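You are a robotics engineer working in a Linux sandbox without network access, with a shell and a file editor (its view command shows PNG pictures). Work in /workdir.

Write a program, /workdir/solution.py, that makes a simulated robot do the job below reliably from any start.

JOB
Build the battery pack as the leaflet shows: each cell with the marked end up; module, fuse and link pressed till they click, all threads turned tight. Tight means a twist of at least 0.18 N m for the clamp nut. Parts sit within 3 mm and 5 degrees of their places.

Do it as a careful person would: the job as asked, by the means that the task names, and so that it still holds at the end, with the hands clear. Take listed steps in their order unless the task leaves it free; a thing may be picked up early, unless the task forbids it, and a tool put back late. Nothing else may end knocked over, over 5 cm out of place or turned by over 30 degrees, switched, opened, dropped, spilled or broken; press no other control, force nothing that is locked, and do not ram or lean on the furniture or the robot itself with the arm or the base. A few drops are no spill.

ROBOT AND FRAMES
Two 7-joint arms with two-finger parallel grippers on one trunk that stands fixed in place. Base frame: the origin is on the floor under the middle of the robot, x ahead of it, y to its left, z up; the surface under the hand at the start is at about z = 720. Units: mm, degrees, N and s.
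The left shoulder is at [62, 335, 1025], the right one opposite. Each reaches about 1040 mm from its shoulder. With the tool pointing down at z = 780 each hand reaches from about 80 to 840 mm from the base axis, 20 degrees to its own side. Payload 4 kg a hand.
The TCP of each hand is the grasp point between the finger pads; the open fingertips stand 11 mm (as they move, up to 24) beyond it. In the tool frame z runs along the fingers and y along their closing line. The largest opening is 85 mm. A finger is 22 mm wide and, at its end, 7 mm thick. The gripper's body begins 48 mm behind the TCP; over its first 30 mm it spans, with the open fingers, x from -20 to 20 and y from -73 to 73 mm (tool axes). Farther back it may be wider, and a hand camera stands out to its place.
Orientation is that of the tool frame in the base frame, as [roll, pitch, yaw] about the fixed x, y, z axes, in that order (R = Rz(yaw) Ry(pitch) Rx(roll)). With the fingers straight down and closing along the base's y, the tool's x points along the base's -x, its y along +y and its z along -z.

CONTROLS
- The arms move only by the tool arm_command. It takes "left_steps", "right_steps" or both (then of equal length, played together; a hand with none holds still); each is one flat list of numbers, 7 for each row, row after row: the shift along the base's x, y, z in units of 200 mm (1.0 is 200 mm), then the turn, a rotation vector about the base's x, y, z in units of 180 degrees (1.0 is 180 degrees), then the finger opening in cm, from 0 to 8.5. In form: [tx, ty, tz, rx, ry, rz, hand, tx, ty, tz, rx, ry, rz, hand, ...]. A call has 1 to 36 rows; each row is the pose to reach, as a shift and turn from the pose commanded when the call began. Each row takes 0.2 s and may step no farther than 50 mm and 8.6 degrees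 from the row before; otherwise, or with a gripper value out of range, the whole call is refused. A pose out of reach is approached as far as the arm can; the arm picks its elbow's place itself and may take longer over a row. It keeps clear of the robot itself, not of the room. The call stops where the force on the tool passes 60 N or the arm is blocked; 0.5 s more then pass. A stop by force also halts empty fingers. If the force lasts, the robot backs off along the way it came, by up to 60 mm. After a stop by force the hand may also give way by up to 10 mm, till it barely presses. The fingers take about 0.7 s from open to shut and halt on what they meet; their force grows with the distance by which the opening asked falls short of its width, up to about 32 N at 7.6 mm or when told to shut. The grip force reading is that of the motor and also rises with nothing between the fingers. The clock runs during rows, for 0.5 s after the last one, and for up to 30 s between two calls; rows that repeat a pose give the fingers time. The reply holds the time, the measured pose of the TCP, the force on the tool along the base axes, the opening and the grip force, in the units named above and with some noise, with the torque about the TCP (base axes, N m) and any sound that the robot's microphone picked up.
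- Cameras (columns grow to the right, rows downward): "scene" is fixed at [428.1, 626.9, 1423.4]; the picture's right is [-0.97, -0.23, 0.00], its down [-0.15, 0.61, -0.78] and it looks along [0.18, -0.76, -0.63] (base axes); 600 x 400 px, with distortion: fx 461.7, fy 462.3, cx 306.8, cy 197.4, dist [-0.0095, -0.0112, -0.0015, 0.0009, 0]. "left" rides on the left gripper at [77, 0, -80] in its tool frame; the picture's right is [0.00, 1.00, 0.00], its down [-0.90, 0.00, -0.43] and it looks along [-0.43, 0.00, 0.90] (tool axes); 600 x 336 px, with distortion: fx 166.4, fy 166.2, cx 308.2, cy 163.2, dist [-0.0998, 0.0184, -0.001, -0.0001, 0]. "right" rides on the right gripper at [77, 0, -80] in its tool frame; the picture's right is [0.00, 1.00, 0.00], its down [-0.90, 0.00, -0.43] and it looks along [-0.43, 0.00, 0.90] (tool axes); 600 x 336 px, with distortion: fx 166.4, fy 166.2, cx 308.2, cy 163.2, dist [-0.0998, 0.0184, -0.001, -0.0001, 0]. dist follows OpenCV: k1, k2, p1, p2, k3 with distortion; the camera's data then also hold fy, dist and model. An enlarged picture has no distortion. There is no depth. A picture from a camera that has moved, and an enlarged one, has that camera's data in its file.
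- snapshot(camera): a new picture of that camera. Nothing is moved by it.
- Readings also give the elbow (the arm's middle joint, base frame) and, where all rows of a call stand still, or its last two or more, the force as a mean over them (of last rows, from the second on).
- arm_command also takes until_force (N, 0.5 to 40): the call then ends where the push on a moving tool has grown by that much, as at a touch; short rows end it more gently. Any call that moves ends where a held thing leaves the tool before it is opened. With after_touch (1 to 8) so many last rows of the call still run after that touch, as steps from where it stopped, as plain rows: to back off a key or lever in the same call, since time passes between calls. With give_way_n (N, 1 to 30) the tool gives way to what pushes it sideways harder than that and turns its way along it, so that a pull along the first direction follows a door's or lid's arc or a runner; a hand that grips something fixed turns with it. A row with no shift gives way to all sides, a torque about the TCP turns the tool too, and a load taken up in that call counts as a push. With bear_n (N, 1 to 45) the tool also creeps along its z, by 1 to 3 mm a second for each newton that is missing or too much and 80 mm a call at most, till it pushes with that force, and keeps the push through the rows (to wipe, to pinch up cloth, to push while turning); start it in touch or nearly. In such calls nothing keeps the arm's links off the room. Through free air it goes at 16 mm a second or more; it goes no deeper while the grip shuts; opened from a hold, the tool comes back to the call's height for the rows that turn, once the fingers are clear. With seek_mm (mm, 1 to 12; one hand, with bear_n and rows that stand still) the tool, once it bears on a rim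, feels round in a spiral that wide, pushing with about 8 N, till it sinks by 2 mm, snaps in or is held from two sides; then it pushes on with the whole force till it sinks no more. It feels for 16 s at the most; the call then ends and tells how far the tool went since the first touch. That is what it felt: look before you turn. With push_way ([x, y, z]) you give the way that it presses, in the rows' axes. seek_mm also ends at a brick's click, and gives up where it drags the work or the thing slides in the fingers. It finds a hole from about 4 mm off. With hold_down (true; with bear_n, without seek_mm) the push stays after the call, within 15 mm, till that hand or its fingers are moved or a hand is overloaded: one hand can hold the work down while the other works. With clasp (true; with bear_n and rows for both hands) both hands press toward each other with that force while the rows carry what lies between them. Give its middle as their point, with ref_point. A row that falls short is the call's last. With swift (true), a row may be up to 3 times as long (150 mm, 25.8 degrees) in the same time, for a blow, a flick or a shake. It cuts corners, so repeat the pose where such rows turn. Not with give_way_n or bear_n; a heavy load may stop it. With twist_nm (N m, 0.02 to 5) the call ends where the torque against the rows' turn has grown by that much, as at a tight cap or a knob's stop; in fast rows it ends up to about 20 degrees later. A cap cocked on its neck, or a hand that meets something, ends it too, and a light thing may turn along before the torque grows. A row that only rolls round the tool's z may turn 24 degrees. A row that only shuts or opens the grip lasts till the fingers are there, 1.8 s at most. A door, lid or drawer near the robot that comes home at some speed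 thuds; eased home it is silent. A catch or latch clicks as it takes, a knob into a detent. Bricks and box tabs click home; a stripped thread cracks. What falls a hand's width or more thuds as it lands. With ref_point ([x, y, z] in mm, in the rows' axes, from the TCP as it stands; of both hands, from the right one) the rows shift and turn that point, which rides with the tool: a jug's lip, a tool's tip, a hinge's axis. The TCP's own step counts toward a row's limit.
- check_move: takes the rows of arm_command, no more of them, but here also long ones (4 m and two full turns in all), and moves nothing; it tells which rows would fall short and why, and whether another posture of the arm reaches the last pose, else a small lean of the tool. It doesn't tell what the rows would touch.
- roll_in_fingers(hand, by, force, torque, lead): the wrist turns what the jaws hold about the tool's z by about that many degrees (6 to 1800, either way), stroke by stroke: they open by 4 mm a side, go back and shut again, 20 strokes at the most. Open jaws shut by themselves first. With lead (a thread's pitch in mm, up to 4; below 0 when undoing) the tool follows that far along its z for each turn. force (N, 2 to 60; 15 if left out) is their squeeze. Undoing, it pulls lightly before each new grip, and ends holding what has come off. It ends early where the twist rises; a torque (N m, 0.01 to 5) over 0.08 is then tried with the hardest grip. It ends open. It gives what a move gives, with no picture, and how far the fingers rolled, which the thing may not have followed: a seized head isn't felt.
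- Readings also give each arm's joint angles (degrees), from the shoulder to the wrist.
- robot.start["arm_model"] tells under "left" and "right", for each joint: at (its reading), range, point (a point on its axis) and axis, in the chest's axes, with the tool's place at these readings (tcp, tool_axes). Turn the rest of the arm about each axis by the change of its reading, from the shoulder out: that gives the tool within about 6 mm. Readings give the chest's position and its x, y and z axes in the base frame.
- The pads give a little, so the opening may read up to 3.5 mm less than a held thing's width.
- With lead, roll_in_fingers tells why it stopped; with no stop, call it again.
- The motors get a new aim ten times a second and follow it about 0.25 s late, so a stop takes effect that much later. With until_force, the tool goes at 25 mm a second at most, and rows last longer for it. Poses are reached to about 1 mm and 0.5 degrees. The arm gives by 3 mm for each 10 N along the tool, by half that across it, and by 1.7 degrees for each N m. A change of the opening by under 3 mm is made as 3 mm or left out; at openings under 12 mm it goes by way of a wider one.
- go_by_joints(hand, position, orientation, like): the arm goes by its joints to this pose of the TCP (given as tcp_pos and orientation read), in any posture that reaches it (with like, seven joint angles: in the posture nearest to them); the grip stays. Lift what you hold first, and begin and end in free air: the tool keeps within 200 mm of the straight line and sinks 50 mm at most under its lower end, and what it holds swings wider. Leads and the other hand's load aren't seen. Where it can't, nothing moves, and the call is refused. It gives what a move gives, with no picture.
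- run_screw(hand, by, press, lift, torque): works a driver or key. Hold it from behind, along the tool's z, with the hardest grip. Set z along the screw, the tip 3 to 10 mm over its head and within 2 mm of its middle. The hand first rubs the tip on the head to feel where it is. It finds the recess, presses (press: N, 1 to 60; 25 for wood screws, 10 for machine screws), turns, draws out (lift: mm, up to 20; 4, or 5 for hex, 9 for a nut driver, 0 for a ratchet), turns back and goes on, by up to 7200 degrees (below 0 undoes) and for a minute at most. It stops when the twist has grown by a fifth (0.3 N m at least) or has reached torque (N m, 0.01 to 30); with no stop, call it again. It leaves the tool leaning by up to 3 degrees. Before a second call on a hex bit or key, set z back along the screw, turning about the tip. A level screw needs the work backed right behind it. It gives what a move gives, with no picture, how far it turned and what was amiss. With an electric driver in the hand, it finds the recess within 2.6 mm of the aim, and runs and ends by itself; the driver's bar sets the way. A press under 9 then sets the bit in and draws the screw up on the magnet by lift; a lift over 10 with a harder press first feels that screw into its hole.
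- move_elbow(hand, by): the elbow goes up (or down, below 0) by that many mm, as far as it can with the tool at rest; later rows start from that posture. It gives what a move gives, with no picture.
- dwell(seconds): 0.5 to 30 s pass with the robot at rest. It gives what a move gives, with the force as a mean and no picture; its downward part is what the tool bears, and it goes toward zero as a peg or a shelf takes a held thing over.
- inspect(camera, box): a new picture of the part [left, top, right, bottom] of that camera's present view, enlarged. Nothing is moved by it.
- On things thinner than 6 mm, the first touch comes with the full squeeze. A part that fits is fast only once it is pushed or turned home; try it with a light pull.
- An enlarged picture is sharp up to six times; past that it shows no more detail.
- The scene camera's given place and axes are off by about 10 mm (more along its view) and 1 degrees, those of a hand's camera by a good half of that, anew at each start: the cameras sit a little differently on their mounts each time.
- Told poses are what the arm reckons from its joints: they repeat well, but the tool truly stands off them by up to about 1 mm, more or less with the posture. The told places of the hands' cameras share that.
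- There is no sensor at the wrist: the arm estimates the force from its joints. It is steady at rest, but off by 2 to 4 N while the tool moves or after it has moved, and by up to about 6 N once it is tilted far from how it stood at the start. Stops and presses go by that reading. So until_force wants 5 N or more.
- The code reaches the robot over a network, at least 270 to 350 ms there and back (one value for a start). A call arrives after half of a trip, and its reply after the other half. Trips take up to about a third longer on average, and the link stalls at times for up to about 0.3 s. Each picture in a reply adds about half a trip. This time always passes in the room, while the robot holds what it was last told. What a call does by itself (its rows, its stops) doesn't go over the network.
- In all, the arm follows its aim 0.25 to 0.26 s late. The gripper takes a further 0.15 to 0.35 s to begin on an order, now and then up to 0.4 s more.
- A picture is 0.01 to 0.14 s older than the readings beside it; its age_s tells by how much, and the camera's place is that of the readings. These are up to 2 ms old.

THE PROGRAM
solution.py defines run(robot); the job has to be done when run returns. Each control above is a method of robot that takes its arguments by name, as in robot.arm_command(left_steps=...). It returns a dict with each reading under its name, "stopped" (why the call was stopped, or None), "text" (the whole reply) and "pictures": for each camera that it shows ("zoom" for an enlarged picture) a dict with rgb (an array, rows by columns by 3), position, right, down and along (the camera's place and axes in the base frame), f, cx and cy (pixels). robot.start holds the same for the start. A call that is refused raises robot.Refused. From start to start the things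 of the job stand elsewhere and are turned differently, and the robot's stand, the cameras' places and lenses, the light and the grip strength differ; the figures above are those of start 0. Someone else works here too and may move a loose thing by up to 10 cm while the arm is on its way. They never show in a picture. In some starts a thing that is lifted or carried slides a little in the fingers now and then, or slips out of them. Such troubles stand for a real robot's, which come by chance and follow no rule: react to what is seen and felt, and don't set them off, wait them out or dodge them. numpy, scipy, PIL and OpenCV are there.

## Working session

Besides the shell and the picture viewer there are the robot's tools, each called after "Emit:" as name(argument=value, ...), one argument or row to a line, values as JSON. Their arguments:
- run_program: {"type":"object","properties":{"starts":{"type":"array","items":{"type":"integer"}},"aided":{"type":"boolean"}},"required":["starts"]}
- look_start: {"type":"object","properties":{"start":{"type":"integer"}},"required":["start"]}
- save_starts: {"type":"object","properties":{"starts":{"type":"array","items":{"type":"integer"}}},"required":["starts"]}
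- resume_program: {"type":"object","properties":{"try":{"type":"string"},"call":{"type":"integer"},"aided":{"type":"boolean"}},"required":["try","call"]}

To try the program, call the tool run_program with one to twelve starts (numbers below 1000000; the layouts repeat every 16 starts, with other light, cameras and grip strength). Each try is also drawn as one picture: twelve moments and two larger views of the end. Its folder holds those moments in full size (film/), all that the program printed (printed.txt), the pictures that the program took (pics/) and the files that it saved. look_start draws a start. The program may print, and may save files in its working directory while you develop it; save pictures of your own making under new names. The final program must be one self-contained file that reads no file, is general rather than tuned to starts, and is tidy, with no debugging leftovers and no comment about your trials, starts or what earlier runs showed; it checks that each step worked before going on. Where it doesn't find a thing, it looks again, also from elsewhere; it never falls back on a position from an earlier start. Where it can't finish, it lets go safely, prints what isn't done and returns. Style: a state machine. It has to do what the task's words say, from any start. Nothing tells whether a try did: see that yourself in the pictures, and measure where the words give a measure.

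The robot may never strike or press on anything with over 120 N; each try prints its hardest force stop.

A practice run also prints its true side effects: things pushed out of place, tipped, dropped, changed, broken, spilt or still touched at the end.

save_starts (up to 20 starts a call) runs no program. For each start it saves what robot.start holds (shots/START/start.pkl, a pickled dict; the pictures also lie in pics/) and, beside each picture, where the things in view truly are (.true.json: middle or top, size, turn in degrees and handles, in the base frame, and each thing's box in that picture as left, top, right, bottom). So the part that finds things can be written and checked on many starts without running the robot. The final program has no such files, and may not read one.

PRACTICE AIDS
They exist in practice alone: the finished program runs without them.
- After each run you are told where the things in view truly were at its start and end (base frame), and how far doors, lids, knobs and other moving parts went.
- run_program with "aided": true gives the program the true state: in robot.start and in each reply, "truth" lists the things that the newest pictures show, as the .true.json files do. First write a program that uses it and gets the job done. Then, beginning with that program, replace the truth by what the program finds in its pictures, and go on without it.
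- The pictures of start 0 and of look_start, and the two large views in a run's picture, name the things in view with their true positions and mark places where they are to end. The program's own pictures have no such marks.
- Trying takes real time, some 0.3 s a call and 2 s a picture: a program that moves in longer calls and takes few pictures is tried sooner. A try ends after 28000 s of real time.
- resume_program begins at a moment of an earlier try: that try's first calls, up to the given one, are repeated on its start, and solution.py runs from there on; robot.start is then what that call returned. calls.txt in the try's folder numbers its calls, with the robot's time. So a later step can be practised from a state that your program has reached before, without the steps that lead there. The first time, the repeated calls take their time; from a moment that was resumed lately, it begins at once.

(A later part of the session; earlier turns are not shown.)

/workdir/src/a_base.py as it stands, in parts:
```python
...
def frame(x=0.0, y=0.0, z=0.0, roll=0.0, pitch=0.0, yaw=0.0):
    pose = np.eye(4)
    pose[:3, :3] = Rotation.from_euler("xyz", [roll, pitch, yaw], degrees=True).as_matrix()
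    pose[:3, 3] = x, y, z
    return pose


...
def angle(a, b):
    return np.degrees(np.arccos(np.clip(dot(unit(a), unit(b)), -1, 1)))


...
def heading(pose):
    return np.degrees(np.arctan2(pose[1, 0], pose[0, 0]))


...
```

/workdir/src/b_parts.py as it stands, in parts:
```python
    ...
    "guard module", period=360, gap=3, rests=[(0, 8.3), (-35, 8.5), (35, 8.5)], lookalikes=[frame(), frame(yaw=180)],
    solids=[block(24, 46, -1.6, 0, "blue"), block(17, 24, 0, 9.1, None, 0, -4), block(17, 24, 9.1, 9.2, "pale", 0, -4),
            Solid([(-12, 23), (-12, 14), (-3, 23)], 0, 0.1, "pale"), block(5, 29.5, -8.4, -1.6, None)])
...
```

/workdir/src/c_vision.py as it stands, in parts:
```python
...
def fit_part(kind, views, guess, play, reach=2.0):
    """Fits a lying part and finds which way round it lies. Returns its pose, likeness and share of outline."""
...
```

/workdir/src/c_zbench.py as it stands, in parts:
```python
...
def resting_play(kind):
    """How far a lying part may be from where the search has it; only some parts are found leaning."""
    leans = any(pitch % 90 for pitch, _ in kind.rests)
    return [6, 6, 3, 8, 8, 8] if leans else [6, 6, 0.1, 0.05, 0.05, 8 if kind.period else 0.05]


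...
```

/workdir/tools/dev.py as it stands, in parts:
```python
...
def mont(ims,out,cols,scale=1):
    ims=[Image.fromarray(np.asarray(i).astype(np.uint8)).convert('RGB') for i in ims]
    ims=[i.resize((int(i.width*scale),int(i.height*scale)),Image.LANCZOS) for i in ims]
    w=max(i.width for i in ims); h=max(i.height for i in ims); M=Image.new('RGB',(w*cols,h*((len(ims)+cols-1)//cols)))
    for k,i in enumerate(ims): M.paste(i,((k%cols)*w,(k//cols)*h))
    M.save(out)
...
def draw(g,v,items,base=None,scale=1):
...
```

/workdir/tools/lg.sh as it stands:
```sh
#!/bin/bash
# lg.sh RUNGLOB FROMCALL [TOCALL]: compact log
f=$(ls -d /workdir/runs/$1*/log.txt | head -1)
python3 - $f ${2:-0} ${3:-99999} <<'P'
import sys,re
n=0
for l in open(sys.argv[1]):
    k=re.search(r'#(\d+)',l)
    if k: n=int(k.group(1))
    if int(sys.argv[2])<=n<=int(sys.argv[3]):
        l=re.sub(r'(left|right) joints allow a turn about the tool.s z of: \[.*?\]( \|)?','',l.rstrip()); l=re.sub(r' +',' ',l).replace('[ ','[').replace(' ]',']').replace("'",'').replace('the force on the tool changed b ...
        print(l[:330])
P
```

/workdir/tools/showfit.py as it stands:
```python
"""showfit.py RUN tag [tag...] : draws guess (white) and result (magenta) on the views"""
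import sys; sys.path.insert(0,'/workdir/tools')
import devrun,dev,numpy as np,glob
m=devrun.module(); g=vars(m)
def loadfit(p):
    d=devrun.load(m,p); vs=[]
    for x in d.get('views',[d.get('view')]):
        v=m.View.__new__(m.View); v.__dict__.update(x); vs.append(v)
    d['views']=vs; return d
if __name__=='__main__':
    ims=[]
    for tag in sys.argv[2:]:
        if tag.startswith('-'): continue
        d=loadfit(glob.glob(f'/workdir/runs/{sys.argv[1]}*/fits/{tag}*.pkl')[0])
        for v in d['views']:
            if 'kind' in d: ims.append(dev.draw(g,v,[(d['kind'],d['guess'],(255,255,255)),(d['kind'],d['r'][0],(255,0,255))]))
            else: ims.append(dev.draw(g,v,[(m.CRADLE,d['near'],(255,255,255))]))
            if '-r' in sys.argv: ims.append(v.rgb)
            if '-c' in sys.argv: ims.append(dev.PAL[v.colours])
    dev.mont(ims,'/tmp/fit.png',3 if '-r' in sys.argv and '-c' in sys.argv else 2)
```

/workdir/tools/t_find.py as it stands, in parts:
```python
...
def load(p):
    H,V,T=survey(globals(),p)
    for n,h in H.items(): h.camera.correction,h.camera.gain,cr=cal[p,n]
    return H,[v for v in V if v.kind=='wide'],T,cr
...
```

```bash
cd /workdir; tools/lg.sh 023_start3 353
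```

```text
CHOOSE #353 t0
DRAW_CRADLE #353 t0 cradle>[626.46 -107.42] [666.46 -117.42 731.33] r+0/-3:0.2 r+0/-3:0.1
 #355 t845 r p[646.1 -139.7 887.4] w44.8 F[2 0 0] j[-30 25 74 108]
 #356 t847 r p[641.3 -127.9 886.3] w44.8 F[1 0 0] j[-38 31 75 140]
 label (16, array([0.25, -0.18, 0.02, -0.62]))
 #359 t850 r p[641.3 -127.7 847.] w44.8 F[0 0 0] j[-37 32 70 138]
 #360 t852 r p[641.5 -127.5 801.2] w44.8 F[1 0 2] j[-36 34 65 137]
 #361 t855 r {uf8} p[641.3 -128. 756.3] w44.8 F[0 0 2] j[-34 35 61 136]
 #362 t857 r p[641.1 -127.8 756.4] w36.0 F[2 0 2] j[-34 35 60 136]
 #363 t860 r {uf20} p[601.4 -117.8 756.5] w36.0 F[2 -2 3] j[-34 36 55 131]
 #364 t861 r p[601.1 -117.5 756.5] w45.5 F[1 -1 2] j[-34 36 55 131]
 #365 t863 r p[601.3 -117.3 817.3] w45.5 F[1 1 1] j[-36 33 62 132]
 #367 t866 r p[601.1 -117.7 886.8] w45.5 F[2 0 0] j[-38 30 70 135]
 label (16, array([-0.11, 0.09, -0.07, -0.07]))
CHOOSE #368 t866
FETCH #368 t866 nut>[537.69 39.44] [732.27 -375.88 729.66] r+15/30:0.0 r+15/105:0.0
 #370 t876 r p[703.4 -323.1 866.6] w34.3 F[0 0 0] j[20 -26 56 -65]
 #371 t880 r p[729.4 -377.1 809.6] w34.3 F[1 0 1] j[30 -43 55 -116]
 fit 372_p1 fetch nut step [-1.14 -0.39 0. -0. -0. -0.] [0.9 0.92] err [-0.87 -0.27 0.16] tilt 0.0/0
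 #373 t882 r p[727.8 -377.8 794.] w34.3 F[0 0 2] j[29 -44 53 -115]
 #374 t884 r {uf8} p[728.5 -378. 749.1] w34.3 F[1 0 2] j[28 -46 49 -113]
 #375 t886 r p[728.4 -377.8 749.1] w26.2 F[1 0 2] j[28 -46 49 -113]
 #376 t888 r p[728.5 -377.5 809.9] w26.2 F[2 1 2] j[30 -43 55 -116]
SET_DOWN #376 t888
 #378 t893 r p[539. 35.9 860.7] w26.2 F[2 0 1] j[14 -28 60 -89]
 fit 379_o1 check_hold nut step [-0.3 0.02 -0.2 -0. 0. 0.] [0.92] err [0.67 -1.82 -0.08] tilt 0.1/0
 #380 t895 r p[539.5 36.6 788.5] w26.2 F[2 -1 0] j[12 -31 52 -85]
 #381 t898 r {uf6} p[539.3 36.5 749.1] w26.2 F[0 -1 5] j[10 -32 48 -83]
 #382 t899 r p[539.2 36.2 747.1] w34.3 F[2 0 1] j[10 -32 47 -83]
 #383 t902 r p[539. 36.1 807.4] w34.3 F[0 -1 1] j[12 -30 54 -86]
CHOOSE #383 t902
FETCH #383 t902 nut>left nut [537.69 39.44 729.7] l+0/150:0.0 l+0/146:0.3
 #385 t910 r p[400.5 -520. 1019.6] w34.3 F[2 0 1] j[-27 7 71 172]
 #387 t916 l p[536.8 39.2 807.4] w33.9 F[-1 0 1] j[15 -14 54 10]
 fit 388_p2 fetch nut step [0.84 0.93 0. 0. -0. -0.] [0.87 0.89] err [0.53 -0.63 0.2] tilt 0.0/0
 #389 t918 l p[538.7 40.6 793.] w33.9 F[-1 0 1] j[15 -15 52 10]
 #390 t921 l {uf8} p[538.5 39.9 747.5] w33.9 F[-1 -1 1] j[15 -17 47 12]
 #391 t922 l p[538.3 40. 747.6] w25.5 F[-1 -1 1] j[15 -17 47 12]
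 #392 t924 l p[538.4 39.8 807.7] w25.5 F[-1 -1 0] j[16 -15 54 10]
INSERT #392 t924
 #394 t928 l p[536.2 -122.2 859.5] w25.5 F[-1 0 0] j[15 -13 75 -3]
 label (8, array([0.2 , -0.25, -0.12, -0.22]))
 fit 396_o2 check_hold nut step [-1.28 -0. -1.09 0. -0.01 0.] [0.67] err [0.23 0.17 0.3] tilt 0.1/0
 #398 t932 l p[657.7 -2.1 858.5] w25.5 F[-1 -1 1] j[16 -14 82 10]
 #399 t933 l p[657.6 -2.2 858.5] w25.5 F[-1 -1 1] j[16 -14 82 10]
 #400 t935 l {uf8} p[658. -2.7 841.1] w25.5 F[-1 -1 1] j[16 -14 79 10]
 #401 t937 l {uf9} p[658.4 -3.1 838.4] w25.5 F[-2 0 7] j[16 -14 79 10]
 #402 t940 l {bear_n: 9} p[658.6 -3.2 838.4] w25.5 F[-1 0 10] j[15 -14 78 10]
 #403 t957 l {bear_n: 9, seek_mm: 4} p[650.9 -3.1 834.5] w25.5 F[5 -3 7] j[14 -13 75 11] the left tool went since the first touch: [-7.8, 0.0, -3.7]
SCREW_ON #403 t957
 #404 t1023 l roll_in_fingers{by: 1512.0, force: 20, torque: 0.06, lead: 1.0} p[650.1 -2.5 832.2] w38.5 F[0 0 1] j[-27 24 77 156] fingers rolled: 880.0 | strokes: 6
 tq [-0.15, -0.13, -0.01] [(cradle, [619.0, -106.0, 765.0], -96.0), (clamp, [639.0, -108.0, 793.0], 0), (strip, [639.0, -108.0, 806.0], 0), (nut, [628.0, -215.0, 811.0], 0), (nut, [650.0, -2.0, 813.0], 0)]
 #406 t1088 l roll_in_fingers{by: 632.0, force: 20, torque: 0.06, lead: 1.0} p[650.1 -2.3 830.8] w38.5 F[-2 0 1] j[-14 12 77 73] fingers rolled: 632.0 | strokes: 5
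 tq [-0.2, -0.37, -0.08] [(cradle, [619.0, -106.0, 765.0], -96.0), (clamp, [639.0, -108.0, 793.0], 0), (strip, [639.0, -108.0, 806.0], 0), (nut, [628.0, -215.0, 811.0], 0), (nut, [650.0, -2.0, 812.0], 0)]
RELEASE #407 t1088
 #408 t1089 l p[650.1 -2.3 830.7] w33.6 F[-2 0 1] j[-14 12 77 73]
 #409 t1092 l p[650. -2.1 891.] w33.6 F[0 0 -1] j[-14 12 86 74]
CHOOSE #409 t1092
TIGHTEN #409 t1092
 #411 t1096 l p[576.5 -41.3 883.6] w33.6 F[0 0 0] j[-1 1 73 -2]
 label (8, array([-8.8 , 0.89, 0.25, -1.69]))
 #414 t1099 l p[651.2 -1.3 862.8] w33.6 F[-1 0 1] j[-1 1 80 6]
 #416 t1107 r p[585.4 -209.9 817.8] w0.0 F[0 0 0] j[7 -6 51 -14]
 #417 t1108 r p[585.1 -209.4 772.1] w0.0 F[2 0 1] j[6 -7 46 -14]
 #418 t1111 r {uf8} p[585.4 -209.6 755.7] w0.0 F[0 -1 4] j[6 -7 44 -13]
 #419 t1113 r {bear_n: 20, hold_down: True} p[585.4 -209.6 755.6] w0.0 F[-6 -2 21] j[6 -7 44 -13]
 tq [0.05, 0.21, 0.41] [(cradle, [619.0, -106.0, 765.0], -96.0), (clamp, [639.0, -108.0, 793.0], 0), (strip, [639.0, -108.0, 805.0], 0), (nut, [628.0, -215.0, 811.0], 0), (nut, [650.0, -2.0, 811.0], 0)]
 #421 t1116 l {uf8} p[650.7 -1.4 833.3] w33.6 F[-2 0 2] j[-1 1 76 6]
 #422 t1174 l roll_in_fingers{by: 1800.0, force: 20, torque: 0.3, lead: 1.0} p[649.2 -2.5 834.1] w39.2 F[0 -1 -1] j[-24 22 76 122] fingers rolled: 660.0 | strokes: 6 | stopped: the twist at the wrist rose to the torque asked for
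 tq [0.1, -0.13, 0.02] [(cradle, [619.0, -106.0, 765.0], -96.0), (clamp, [639.0, -108.0, 794.0], 0), (strip, [639.0, -107.0, 806.0], 0), (nut, [628.0, -215.0, 811.0], 0), (nut, [650.0, -2.0, 810.0], 0)]
 #424 t1177 l p[649.6 -2.3 863.4] w33.9 F[0 0 -1] j[-24 22 80 123]
 #425 t1179 r p[585.8 -209.8 805.1] w0.0 F[1 -1 0] j[7 -6 50 -14]
CHOOSE #425 t1179
TIGHTEN #425 t1179
 #427 t1184 l p[401. 519.8 1018.6] w33.9 F[-1 -1 0] j[-26 7 71 172]
 #429 t1187 r p[548.7 -176.5 882.8] w33.9 F[0 -1 1] j[3 -2 57 -6]
 label (8, array([-0.33, 0.71, -0.02, 0.13]))
 #432 t1190 r p[628.3 -215.9 860.4] w33.9 F[2 -1 2] j[3 -2 62 0]
 #434 t1199 l p[610.9 1.8 816.9] w0.0 F[0 0 1] j[13 1 44 -45]
 #435 t1200 l p[610.8 1.4 771.9] w0.0 F[0 -1 2] j[13 1 39 -46]
 #436 t1203 l {uf8} p[610.6 2. 758.] w0.0 F[0 0 2] j[13 1 38 -46] STOP8: TOUCH
 #437 t1205 l {bear_n: 20, hold_down: True} p[610.7 1.9 757.9] w0.0 F[-7 4 20] j[12 1 38 -46]
 tq [-0.03, 0.3, -0.15] [(cradle, [619.0, -106.0, 765.0], -96.0), (clamp, [639.0, -108.0, 794.0], 0), (strip, [639.0, -107.0, 806.0], 0), (nut, [628.0, -215.0, 811.0], 0), (nut, [650.0, -2.0, 810.0], 0)]
 #439 t1208 r {uf8} p[627.6 -215.8 830.9] w33.9 F[1 -1 1] j[3 -3 58 0]
 #440 t1269 r roll_in_fingers{by: 1800.0, force: 20, torque: 0.3, lead: 1.0} p[624. -215.7 830.3] w39.2 F[1 -1 1] j[24 -20 60 -87] fingers rolled: 633.0 | strokes: 6 | stopped: the twist at the wrist rose to the torque asked for
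 tq [0.15, 0.15, 0.12] [(cradle, [617.0, -107.0, 765.0], -97.0), (clamp, [637.0, -109.0, 793.0], 0), (strip, [637.0, -108.0, 805.0], 0), (nut, [624.0, -215.0, 810.0], 0), (nut, [650.0, -3.0, 810.0], 0)] [stopped, text, time_s, fingers rolled, strokes, truth, pictures]
 #442 t1272 r p[624.4 -215.7 859.2] w33.9 F[2 -1 1] j[25 -19 64 -88]
 #443 t1275 l p[610.1 1.8 805.4] w0.0 F[0 0 -1] j[13 1 43 -45]
CHOOSE #443 t1275
TIGHTEN #443 t1275
 #445 t1283 r p[401.1 -520.1 1018.7] w33.9 F[1 0 1] j[-25 7 70 172]
 #446 t1284 r p[401.1 -520.1 1018.6] w33.9 F[0 0 1] j[-25 7 70 172]
 #448 t1288 l p[571.3 -0.6 879.] w33.9 F[1 -1 -2] j[-4 4 69 1]
 label (8, array([-1.22, -0.97, 0.23, -1.18]))
 #451 t1291 l p[651.4 -1.7 861.4] w33.9 F[-2 -1 1] j[-4 4 81 6]
 #453 t1299 r p[582.9 -210. 817.1] w0.0 F[1 -2 2] j[8 -7 51 -14]
 #454 t1301 r p[583. -209.8 772.4] w0.0 F[1 0 2] j[7 -8 45 -14]
 #455 t1303 r {uf8} p[582.8 -210.2 755.6] w0.0 F[0 -1 7] j[7 -8 43 -14]
 #456 t1306 r {bear_n: 20, hold_down: True} p[582.8 -210.2 755.5] w0.0 F[-5 -2 21] j[7 -8 43 -14]
 tq [0.08, 0.37, 0.25] [(cradle, [617.0, -107.0, 765.0], -97.0), (clamp, [637.0, -109.0, 793.0], 0), (strip, [637.0, -108.0, 805.0], 0), (nut, [624.0, -215.0, 810.0], 0), (nut, [650.0, -3.0, 810.0], 0)]
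 #458 t1308 l {uf8} p[651.5 -2.2 831.5] w33.9 F[-1 0 1] j[-4 4 77 6]
 #459 t1321 l roll_in_fingers{by: 1800.0, force: 20, torque: 0.3, lead: 1.0} p[649.5 -3. 831.6] w39.2 F[0 0 1] j[-4 4 76 8] fingers rolled: 1.0 | strokes: 2 | stopped: the twist at the wrist rose to the torque asked for
 tq [0.0, -0.15, -0.11] [(cradle, [617.0, -107.0, 765.0], -97.0), (clamp, [637.0, -109.0, 793.0], 0), (strip, [637.0, -108.0, 805.0], 0), (nut, [624.0, -215.0, 810.0], 0), (nut, [650.0, -3.0, 810.0], 0)]
 #461 t1324 l p[650.4 -2.5 861.] w33.9 F[0 -1 0] j[-4 4 80 8]
 #462 t1326 r p[582.2 -210. 806.] w0.0 F[1 -1 0] j[8 -7 49 -14]
CHOOSE #462 t1326
EXAMINE #462 t1326
 #464 t1331 l p[401.3 520. 1018.7] w33.9 F[0 -1 -1] j[-70 27 76 152]
 #466 t1339 r p[498.4 -289.8 867.7] w85.0 F[1 0 2] j[-40 44 32 133]
 #469 t1345 r p[454.5 -342.4 867.9] w85.0 F[1 0 1] j[-35 -18 11 59]
 fit 470_p3 examine guard module step [-0.39 1.17 -1. 3.43 -7.82 0.59] [0.86 0.86] err [0.41 -0.1 -2.18] tilt 9.2/0
CHOOSE #470 t1345
FETCH #470 t1345 guard module>guard module [517.47 -296.08 726.43] r+15/-76:0.3 r+15/-6:0.8
 #472 t1352 r p[509.2 -295.3 812.] w33.2 F[1 0 1] j[2 31 25 62]
 fit 473_p4 fetch guard module step [0.29 -0.62 0. -0. 0. 5.] [0.88 0.77] err [0.7 -0.73 -2.18] tilt 9.2/0
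 #474 t1354 r p[509.1 -296.5 797.8] w33.2 F[0 0 2] j[3 34 21 64]
 #475 t1357 r {uf8} p[509.2 -296.9 752.6] w33.2 F[1 -1 1] j[8 37 13 59]
 #476 t1358 r p[509.3 -296.8 753.] w30.8 F[1 -1 2] j[8 37 13 59]
PRINT Setback in fetch: the fingers shut to 31 mm, not to 24 mm
RECOVER #476 t1358
END t1358 [guard module, fuse, link]
```

```bash
cd /workdir; python3 tools/showfit.py 023_start3 470_p3 473_p4; ls runs/023_start3/film; python3 -c "
import cv2
im=cv2.imread('runs/023_start3/film.png'); cv2.imwrite('/tmp/a.png',im[600:,640:])"
```

```text
00_832s.png
01_876s.png
02_1023s.png
03_1024s.png
04_1088s.png
05_1113s.png
06_1174s.png
07_1206s.png
08_1269s.png
09_1270s.png
10_1321s.png
11_1358s.png
```

View /tmp/fit.png

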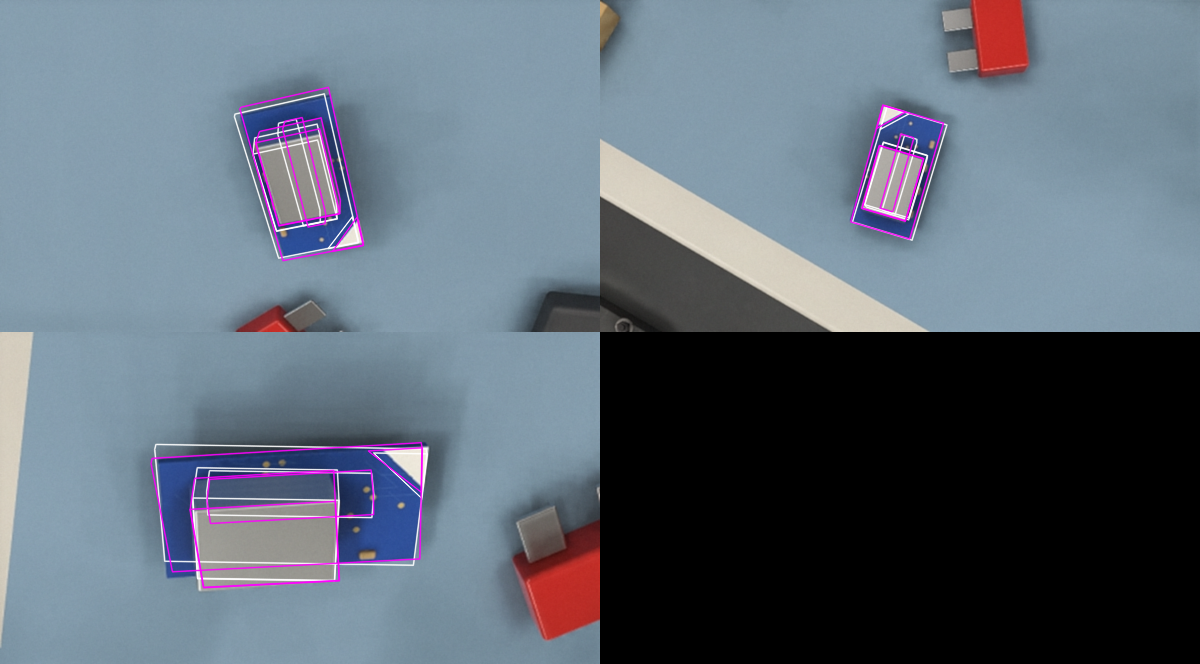

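View /tmp/a.png

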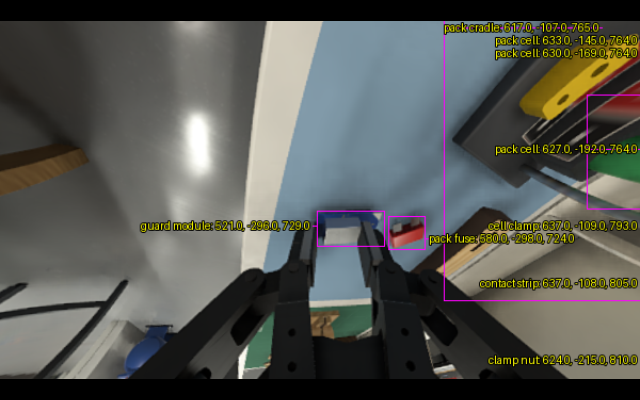

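```bash
cd /workdir; cat tools/showfit.py; cat shots/3/pics/000_scene.true.json 2>/dev/null | python3 -c "
import json,sys
d=json.load(sys.stdin); 
for t in (d if isinstance(d,list) else d['things']): 
    if t['name'] in('guard module','pack fuse','arming link','contact strip'): print(t)"; python3 - <<'P'
import json,glob
for n in range(16):
    out=[]
    seen={}
    for f in glob.glob('/workdir/shots/%d/pics/*.true.json'%n)+glob.glob('/workdir/shots/%d/*.true.json'%n):
        d=json.load(open(f))
        for t in (d if isinstance(d,list) else d['things']):
            if t['name'] in('guard module','pack fuse','arming link','contact strip','cell clamp'): seen[t['name']]=(t['centre'][2],t['tilt'])
    print(n,[(k.split()[-1],v) for k,v in sorted(seen.items())])
P
```

```text
"""showfit.py RUN tag [tag...] : draws guess (white) and result (magenta) on the views"""
import sys; sys.path.insert(0,'/workdir/tools')
import devrun,dev,numpy as np,glob
m=devrun.module(); g=vars(m)
def loadfit(p):
    d=devrun.load(m,p); vs=[]
    for x in d.get('views',[d.get('view')]):
        v=m.View.__new__(m.View); v.__dict__.update(x); vs.append(v)
    d['views']=vs; return d
if __name__=='__main__':
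    ims=[]
    for tag in sys.argv[2:]:
        if tag.startswith('-'): continue
        d=loadfit(glob.glob(f'/workdir/runs/{sys.argv[1]}*/fits/{tag}*.pkl')[0])
        for v in d['views']:
            if 'kind' in d: ims.append(dev.draw(g,v,[(d['kind'],d['guess'],(255,255,255)),(d['kind'],d['r'][0],(255,0,255))]))
            else: ims.append(dev.draw(g,v,[(m.CRADLE,d['near'],(255,255,255))]))
            if '-r' in sys.argv: ims.append(v.rgb)
            if '-c' in sys.argv: ims.append(dev.PAL[v.colours])
    dev.mont(ims,'/tmp/fit.png',3 if '-r' in sys.argv and '-c' in sys.argv else 2)
{'name': 'contact strip', 'centre': [514.0, -54.0, 738.0], 'size': [232.0, 26.0, 17.0], 'yaw': 77.0, 'tilt': 0, 'foot_top_z': [729.0, 746.0], 'box': [309, 227, 374, 300]}
{'name': 'guard module', 'centre': [517.0, -296.0, 729.0], 'size': [46.0, 24.0, 18.0], 'yaw': -166.0, 'tilt': 0, 'foot_top_z': [720.0, 738.0]}
{'name': 'pack fuse', 'centre': [580.0, -298.0, 724.0], 'size': [29.0, 9.0, 30.0], 'yaw': 38.0, 'tilt': 90, 'foot_top_z': [720.0, 729.0]}
{'name': 'arming link', 'centre': [716.0, -488.0, 726.0], 'size': [22.0, 12.0, 31.0], 'yaw': 43.0, 'tilt': 90, 'foot_top_z': [720.0, 732.0], 'box': [323, 121, 333, 130]}
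0 [('link', (726.0, 90)), ('clamp', (726.0, 0)), ('strip', (733.0, 42)), ('module', (729.0, 0)), ('fuse', (724.0, 90))]
1 [('link', (726.0, 90)), ('clamp', (726.0, 0)), ('strip', (738.0, 1)), ('module', (729.0, 0)), ('fuse', (724.0, 90))]
2 [('link', (726.0, 90)), ('clamp', (726.0, 0)), ('strip', (738.0, 0)), ('module', (729.0, 0)), ('fuse', (724.0, 90))]
3 [('link', (726.0, 90)), ('clamp', (726.0, 0)), ('strip', (738.0, 0)), ('module', (729.0, 0)), ('fuse', (724.0, 90))]
4 [('link', (726.0, 90)), ('clamp', (726.0, 0)), ('strip', (738.0, 1)), ('module', (729.0, 0)), ('fuse', (724.0, 90))]
5 [('link', (726.0, 90)), ('clamp', (726.0, 0)), ('strip', (738.0, 1)), ('module', (729.0, 0)), ('fuse', (724.0, 90))]
6 [('link', (726.0, 90)), ('clamp', (726.0, 0)), ('strip', (734.0, 5)), ('module', (729.0, 0)), ('fuse', (724.0, 90))]
7 [('link', (726.0, 90)), ('clamp', (726.0, 0)), ('strip', (739.0, 14)), ('module', (729.0, 0)), ('fuse', (724.0, 90))]
8 [('link', (726.0, 90)), ('clamp', (726.0, 0)), ('strip', (728.0, 0)), ('module', (729.0, 0)), ('fuse', (724.0, 90))]
9 [('link', (726.0, 90)), ('clamp', (726.0, 0)), ('strip', (737.0, 6)), ('module', (729.0, 0)), ('fuse', (724.0, 90))]
10 [('link', (726.0, 90)), ('clamp', (726.0, 0)), ('strip', (738.0, 2)), ('module', (729.0, 0)), ('fuse', (724.0, 90))]
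11 [('link', (726.0, 90)), ('clamp', (726.0, 0)), ('strip', (734.0, 24)), ('module', (729.0, 0)), ('fuse', (724.0, 90))]
12 [('link', (726.0, 90)), ('clamp', (726.0, 0)), ('strip', (738.0, 0)), ('module', (729.0, 0)), ('fuse', (724.0, 90))]
13 [('link', (726.0, 90)), ('clamp', (726.0, 0)), ('strip', (728.0, 0)), ('module', (729.0, 35)), ('fuse', (724.0, 90))]
14 [('link', (726.0, 90)), ('clamp', (726.0, 0)), ('strip', (738.0, 0)), ('module', (729.0, 0)), ('fuse', (724.0, 90))]
15 [('link', (726.0, 90)), ('clamp', (726.0, 0)), ('strip', (736.0, 15)), ('module', (729.0, 0)), ('fuse', (724.0, 90))]
```

```bash
cd /workdir/tools; cat > t_mod.py <<'P'
from showfit import *
globals().update({k:v for k,v in vars(m).items() if not k.startswith('__')})
d=loadfit('/workdir/runs/023_start3/fits/470_p3.pkl'); e=loadfit('/workdir/runs/023_start3/fits/473_p4.pkl')
V=d['views']+e['views']; r=d['r'][0]; ims=[]
for z in (727.3,728.3,729.3):
  for pitch in (0,):
    g0=frame(*r[:2,3],z,pitch=pitch,yaw=heading(r))
    p,sc,sh=fit_part(MODULE,V[:2],g0,[3,3,0.1,0.05,0.05,6]); print(z,pitch,p[:3,3],heading(p),sc,sh)
    p,sc,sh=fit_part(MODULE,V,g0,[3,3,0.1,0.05,0.05,6]); print('   3v',p[:3,3],heading(p),sc,sh)
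    if z==728.3: P=p
p,sc,sh=fit_part(MODULE,V,P,resting_play(MODULE)); print('free',p[:3,3],angle(p[:3,2],UP),sc,sh)
p,sc,sh=fit_part(MODULE,V[:2],P,resting_play(MODULE)); print('free2',p[:3,3],angle(p[:3,2],UP),sc,sh)
for v in V: ims+= [dev.draw(g,v,[(MODULE,P,(255,0,255))])]
ims.append(dev.PAL[V[2].colours])
dev.mont(ims,'/tmp/fit.png',2)
P
python3 t_mod.py
```

```text
727.3 0 [ 517.93 -295.95  727.29] -75.87351925818552 0.8441652494959772 0.8549382716049383
   3v [ 517.99 -295.99  727.33] -75.9089673215311 0.8400116567278885 0.852017937219731
728.3 0 [ 517.64 -295.96  728.26] -75.79950463189766 0.8466129922187169 0.8549382716049383
   3v [ 517.73 -295.86  728.22] -75.755673998865 0.8382414731998402 0.8542600896860987
729.3 0 [ 517.33 -295.98  729.26] -75.78468036211618 0.8290470802041394 0.845679012345679
   3v [ 517.43 -295.76  729.2 ] -75.56096083385168 0.830212322551601 0.8232662192393736
free [ 517.89 -295.93  727.53] 1.3342232930221414 0.8499780728670429 0.8333333333333334
free2 [ 517.91 -295.93  727.17] 1.7646473050946305 0.8477154488021956 0.8518518518518519
```

View /tmp/fit.png

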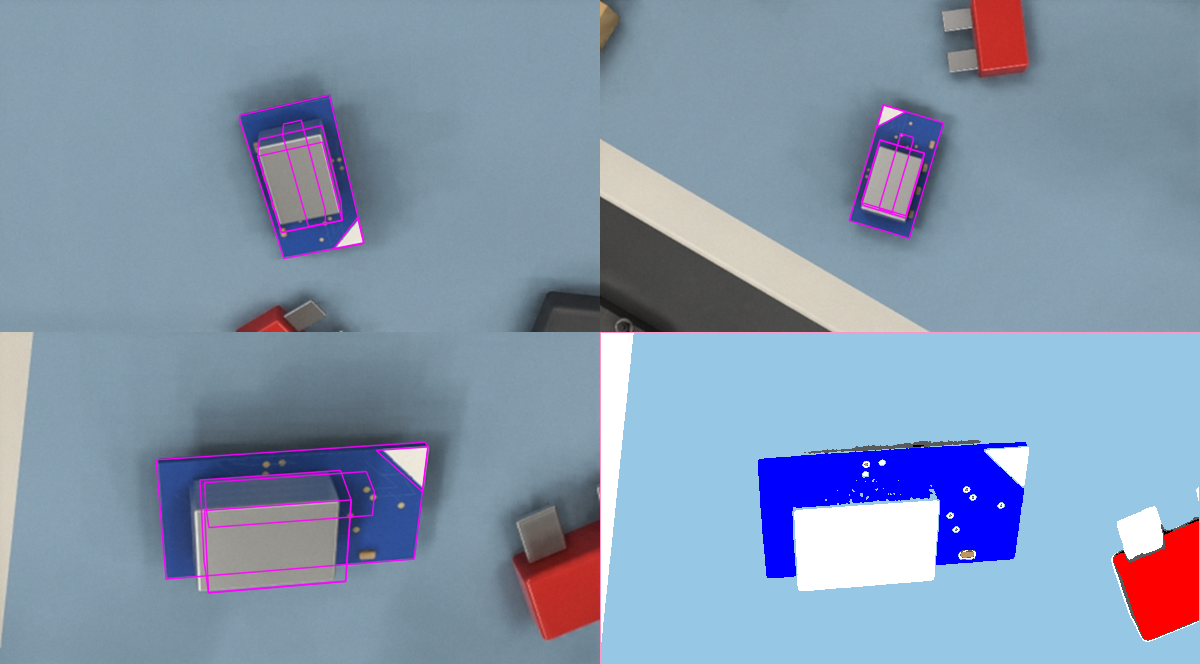

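```bash
cd /workdir; sed -i 's/block(17, 24, 0, 9.1, None, 0, -4), block(17, 24, 9.1, 9.2, "pale", 0, -4)/block(17, 24, 0, 9.1, None, 0, -6), block(17, 24, 9.1, 9.2, "pale", 0, -6)/' src/b_parts.py; cd tools; python3 t_mod.py
```

```text
727.3 0 [ 517.89 -295.95  727.3 ] -75.81912775280203 0.8616406453068637 0.9475308641975309
   3v [ 517.96 -296.    727.33] -75.87404792923198 0.8612820389978981 0.949671772428884
728.3 0 [ 517.6  -295.97  728.26] -75.73473094136546 0.8550325025931911 0.9475308641975309
   3v [ 517.72 -295.86  728.22] -75.7293777882637 0.8596097179765151 0.9474835886214442
729.3 0 [ 517.33 -296.    729.25] -75.74762513552909 0.8455625480289738 0.941358024691358
   3v [ 517.45 -295.76  729.19] -75.56783488899045 0.8501759631673811 0.9102844638949672
free [ 517.92 -295.93  727.51] 1.2189335450472918 0.8667239957231266 0.9518599562363238
free2 [ 517.91 -295.92  727.26] 1.6454899220209054 0.8613368063875685 0.9537037037037037
```

View /tmp/fit.png

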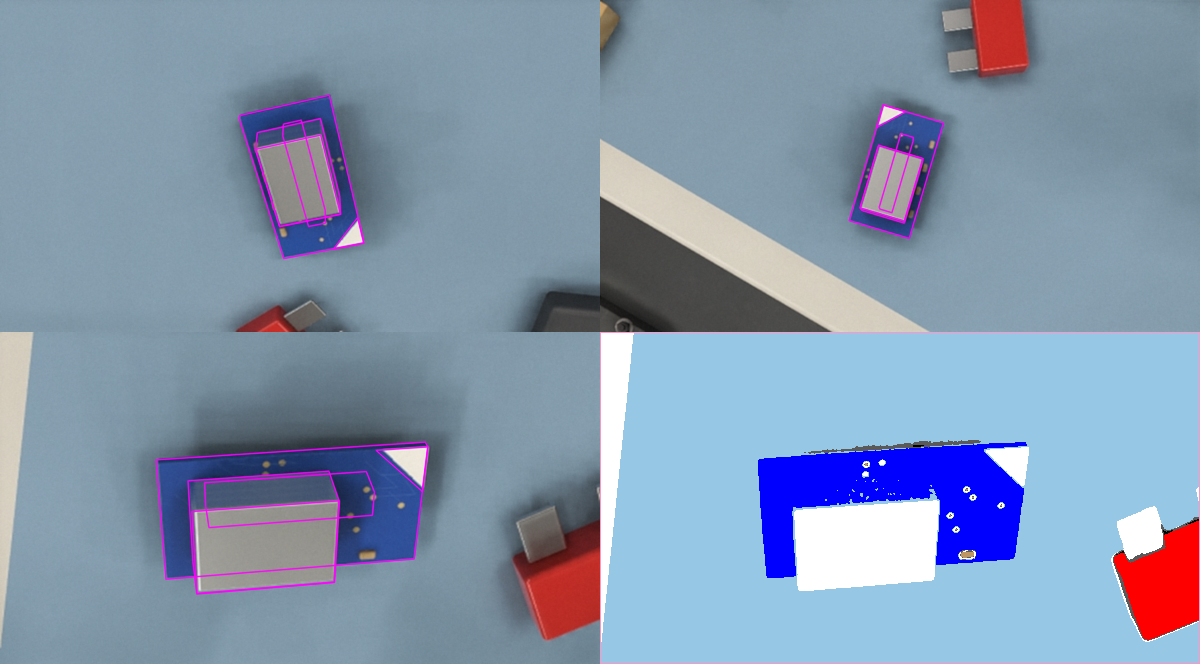

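```bash
cd /workdir; grep -h "strip\|clamp" runs/018_start3/log.txt | cut -c1-220; ls runs/018_start3/fits | tr '\n' ' '
```

```text
  fit 274_p9 examine clamp step [-0.21  0.75 -0.08  0.    0.    0.19] [0.86 0.88] err [0.47 0.12 0.37] tilt 0.0/0
FETCH #274 t534 clamp>clamp [585.47 -99.88 732.72] r+0/90:0.0 r+0/86:0.5
  fit 277_p10 fetch clamp step [-0.31 -1.24 -0.   -0.   -0.   -0.14] [0.91 0.92] err [ 0.16 -1.12  0.37] tilt 0.0/0
  fit 285_o13 check_hold clamp step [ 0.49  0.02  0.75  0.   -0.   -0.04] [0.84] err [-0.02 -1.94 -0.24] tilt 0.2/0
  fit 299_p11 examine contact strip step [ 0.14  0.98 -1.52  0.07  0.52  0.31] [0.69 0.63] err [ 0.41 -0.22 -2.46] tilt 0.8/0
FETCH #299 t584 contact strip>contact strip [514.37 -54.21 732.79] r-15/-12:0.1 r-15/176:0.7
  fit 302_p12 fetch contact strip step [-0.27 -0.26 -0.    0.   -0.    0.01] [0.64 0.61] err [ 0.14 -0.47 -2.46] tilt 0.8/0
  fit 310_o14 check_hold contact strip step [ 0.35  0.41 -0.29  0.01 -0.01 -0.02] [0.83] err [ 0.98 -0.63 -1.2 ] tilt 0.2/1
107_o2.pkl 121_p3.pkl 129_o3.pkl 141_p4.pkl 149_o4.pkl 160_p5.pkl 168_o5.pkl 181_p6.pkl 189_o6.pkl 199_p7.pkl 206_o7.pkl 211_o8.pkl 224_o9.pkl 236_p8.pkl 243_o10.pkl 248_o11.pkl 261_o12.pkl 274_p9.pkl 277_p10.pkl 284_label.pkl 285_o13.pkl 299_p11.pkl 302_p12.pkl 310_o14.pkl 323_p13.pkl 329_p14.pkl 332_p15.pkl 340_o15.pkl 356_p16.pkl 363_label.pkl 79_p1.pkl 86_label.pkl 87_o1.pkl 99_p2.pkl 
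```

```bash
cd /workdir/tools; cat > t_strip.py <<'P'
from showfit import *
globals().update({k:v for k,v in vars(m).items() if not k.startswith('__')})
d=loadfit('/workdir/runs/018_start3/fits/299_p11.pkl'); e=loadfit('/workdir/runs/018_start3/fits/302_p12.pkl'); f=loadfit('/workdir/runs/018_start3/fits/310_o14.pkl')
V=d['views']+e['views']; r=d['r'][0]; ims=[]
for z in (732.5,733.5,734.5,735.5):
    g0=frame(*r[:2,3],z,yaw=heading(r))
    p,sc,sh=fit_part(STRIP,V[:2],g0,[3,3,0.1,0.05,0.05,6]); print(z,p[:3,3],heading(p),sc,sh)
    if z==734.5: P=p
p,sc,sh=fit_part(STRIP,V[:2],P,resting_play(STRIP)); print('free2',p[:3,3],angle(p[:3,2],UP),sc,sh)
for v in V: ims+= [dev.draw(g,v,[(STRIP,P,(255,0,255))]),dev.PAL[v.colours]]
dev.mont(ims,'/tmp/fit.png',2)
P
python3 t_strip.py
```

```text
732.5 [514.47 -54.25 732.51] 167.68854309169066 0.6953670399180369 0.6313253012048192
733.5 [514.09 -54.12 733.45] 167.78890968579083 0.6861352616659465 0.6409638554216868
734.5 [513.71 -53.81 734.45] 167.92582652109544 0.6820995041018122 0.5759036144578313
735.5 [513.23 -53.88 735.45] 168.0527255809282 0.6587884530587551 0.4674698795180723
free2 [514.37 -54.2  732.82] 0.9259251806319702 0.6886392546807139 0.6313253012048192
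```

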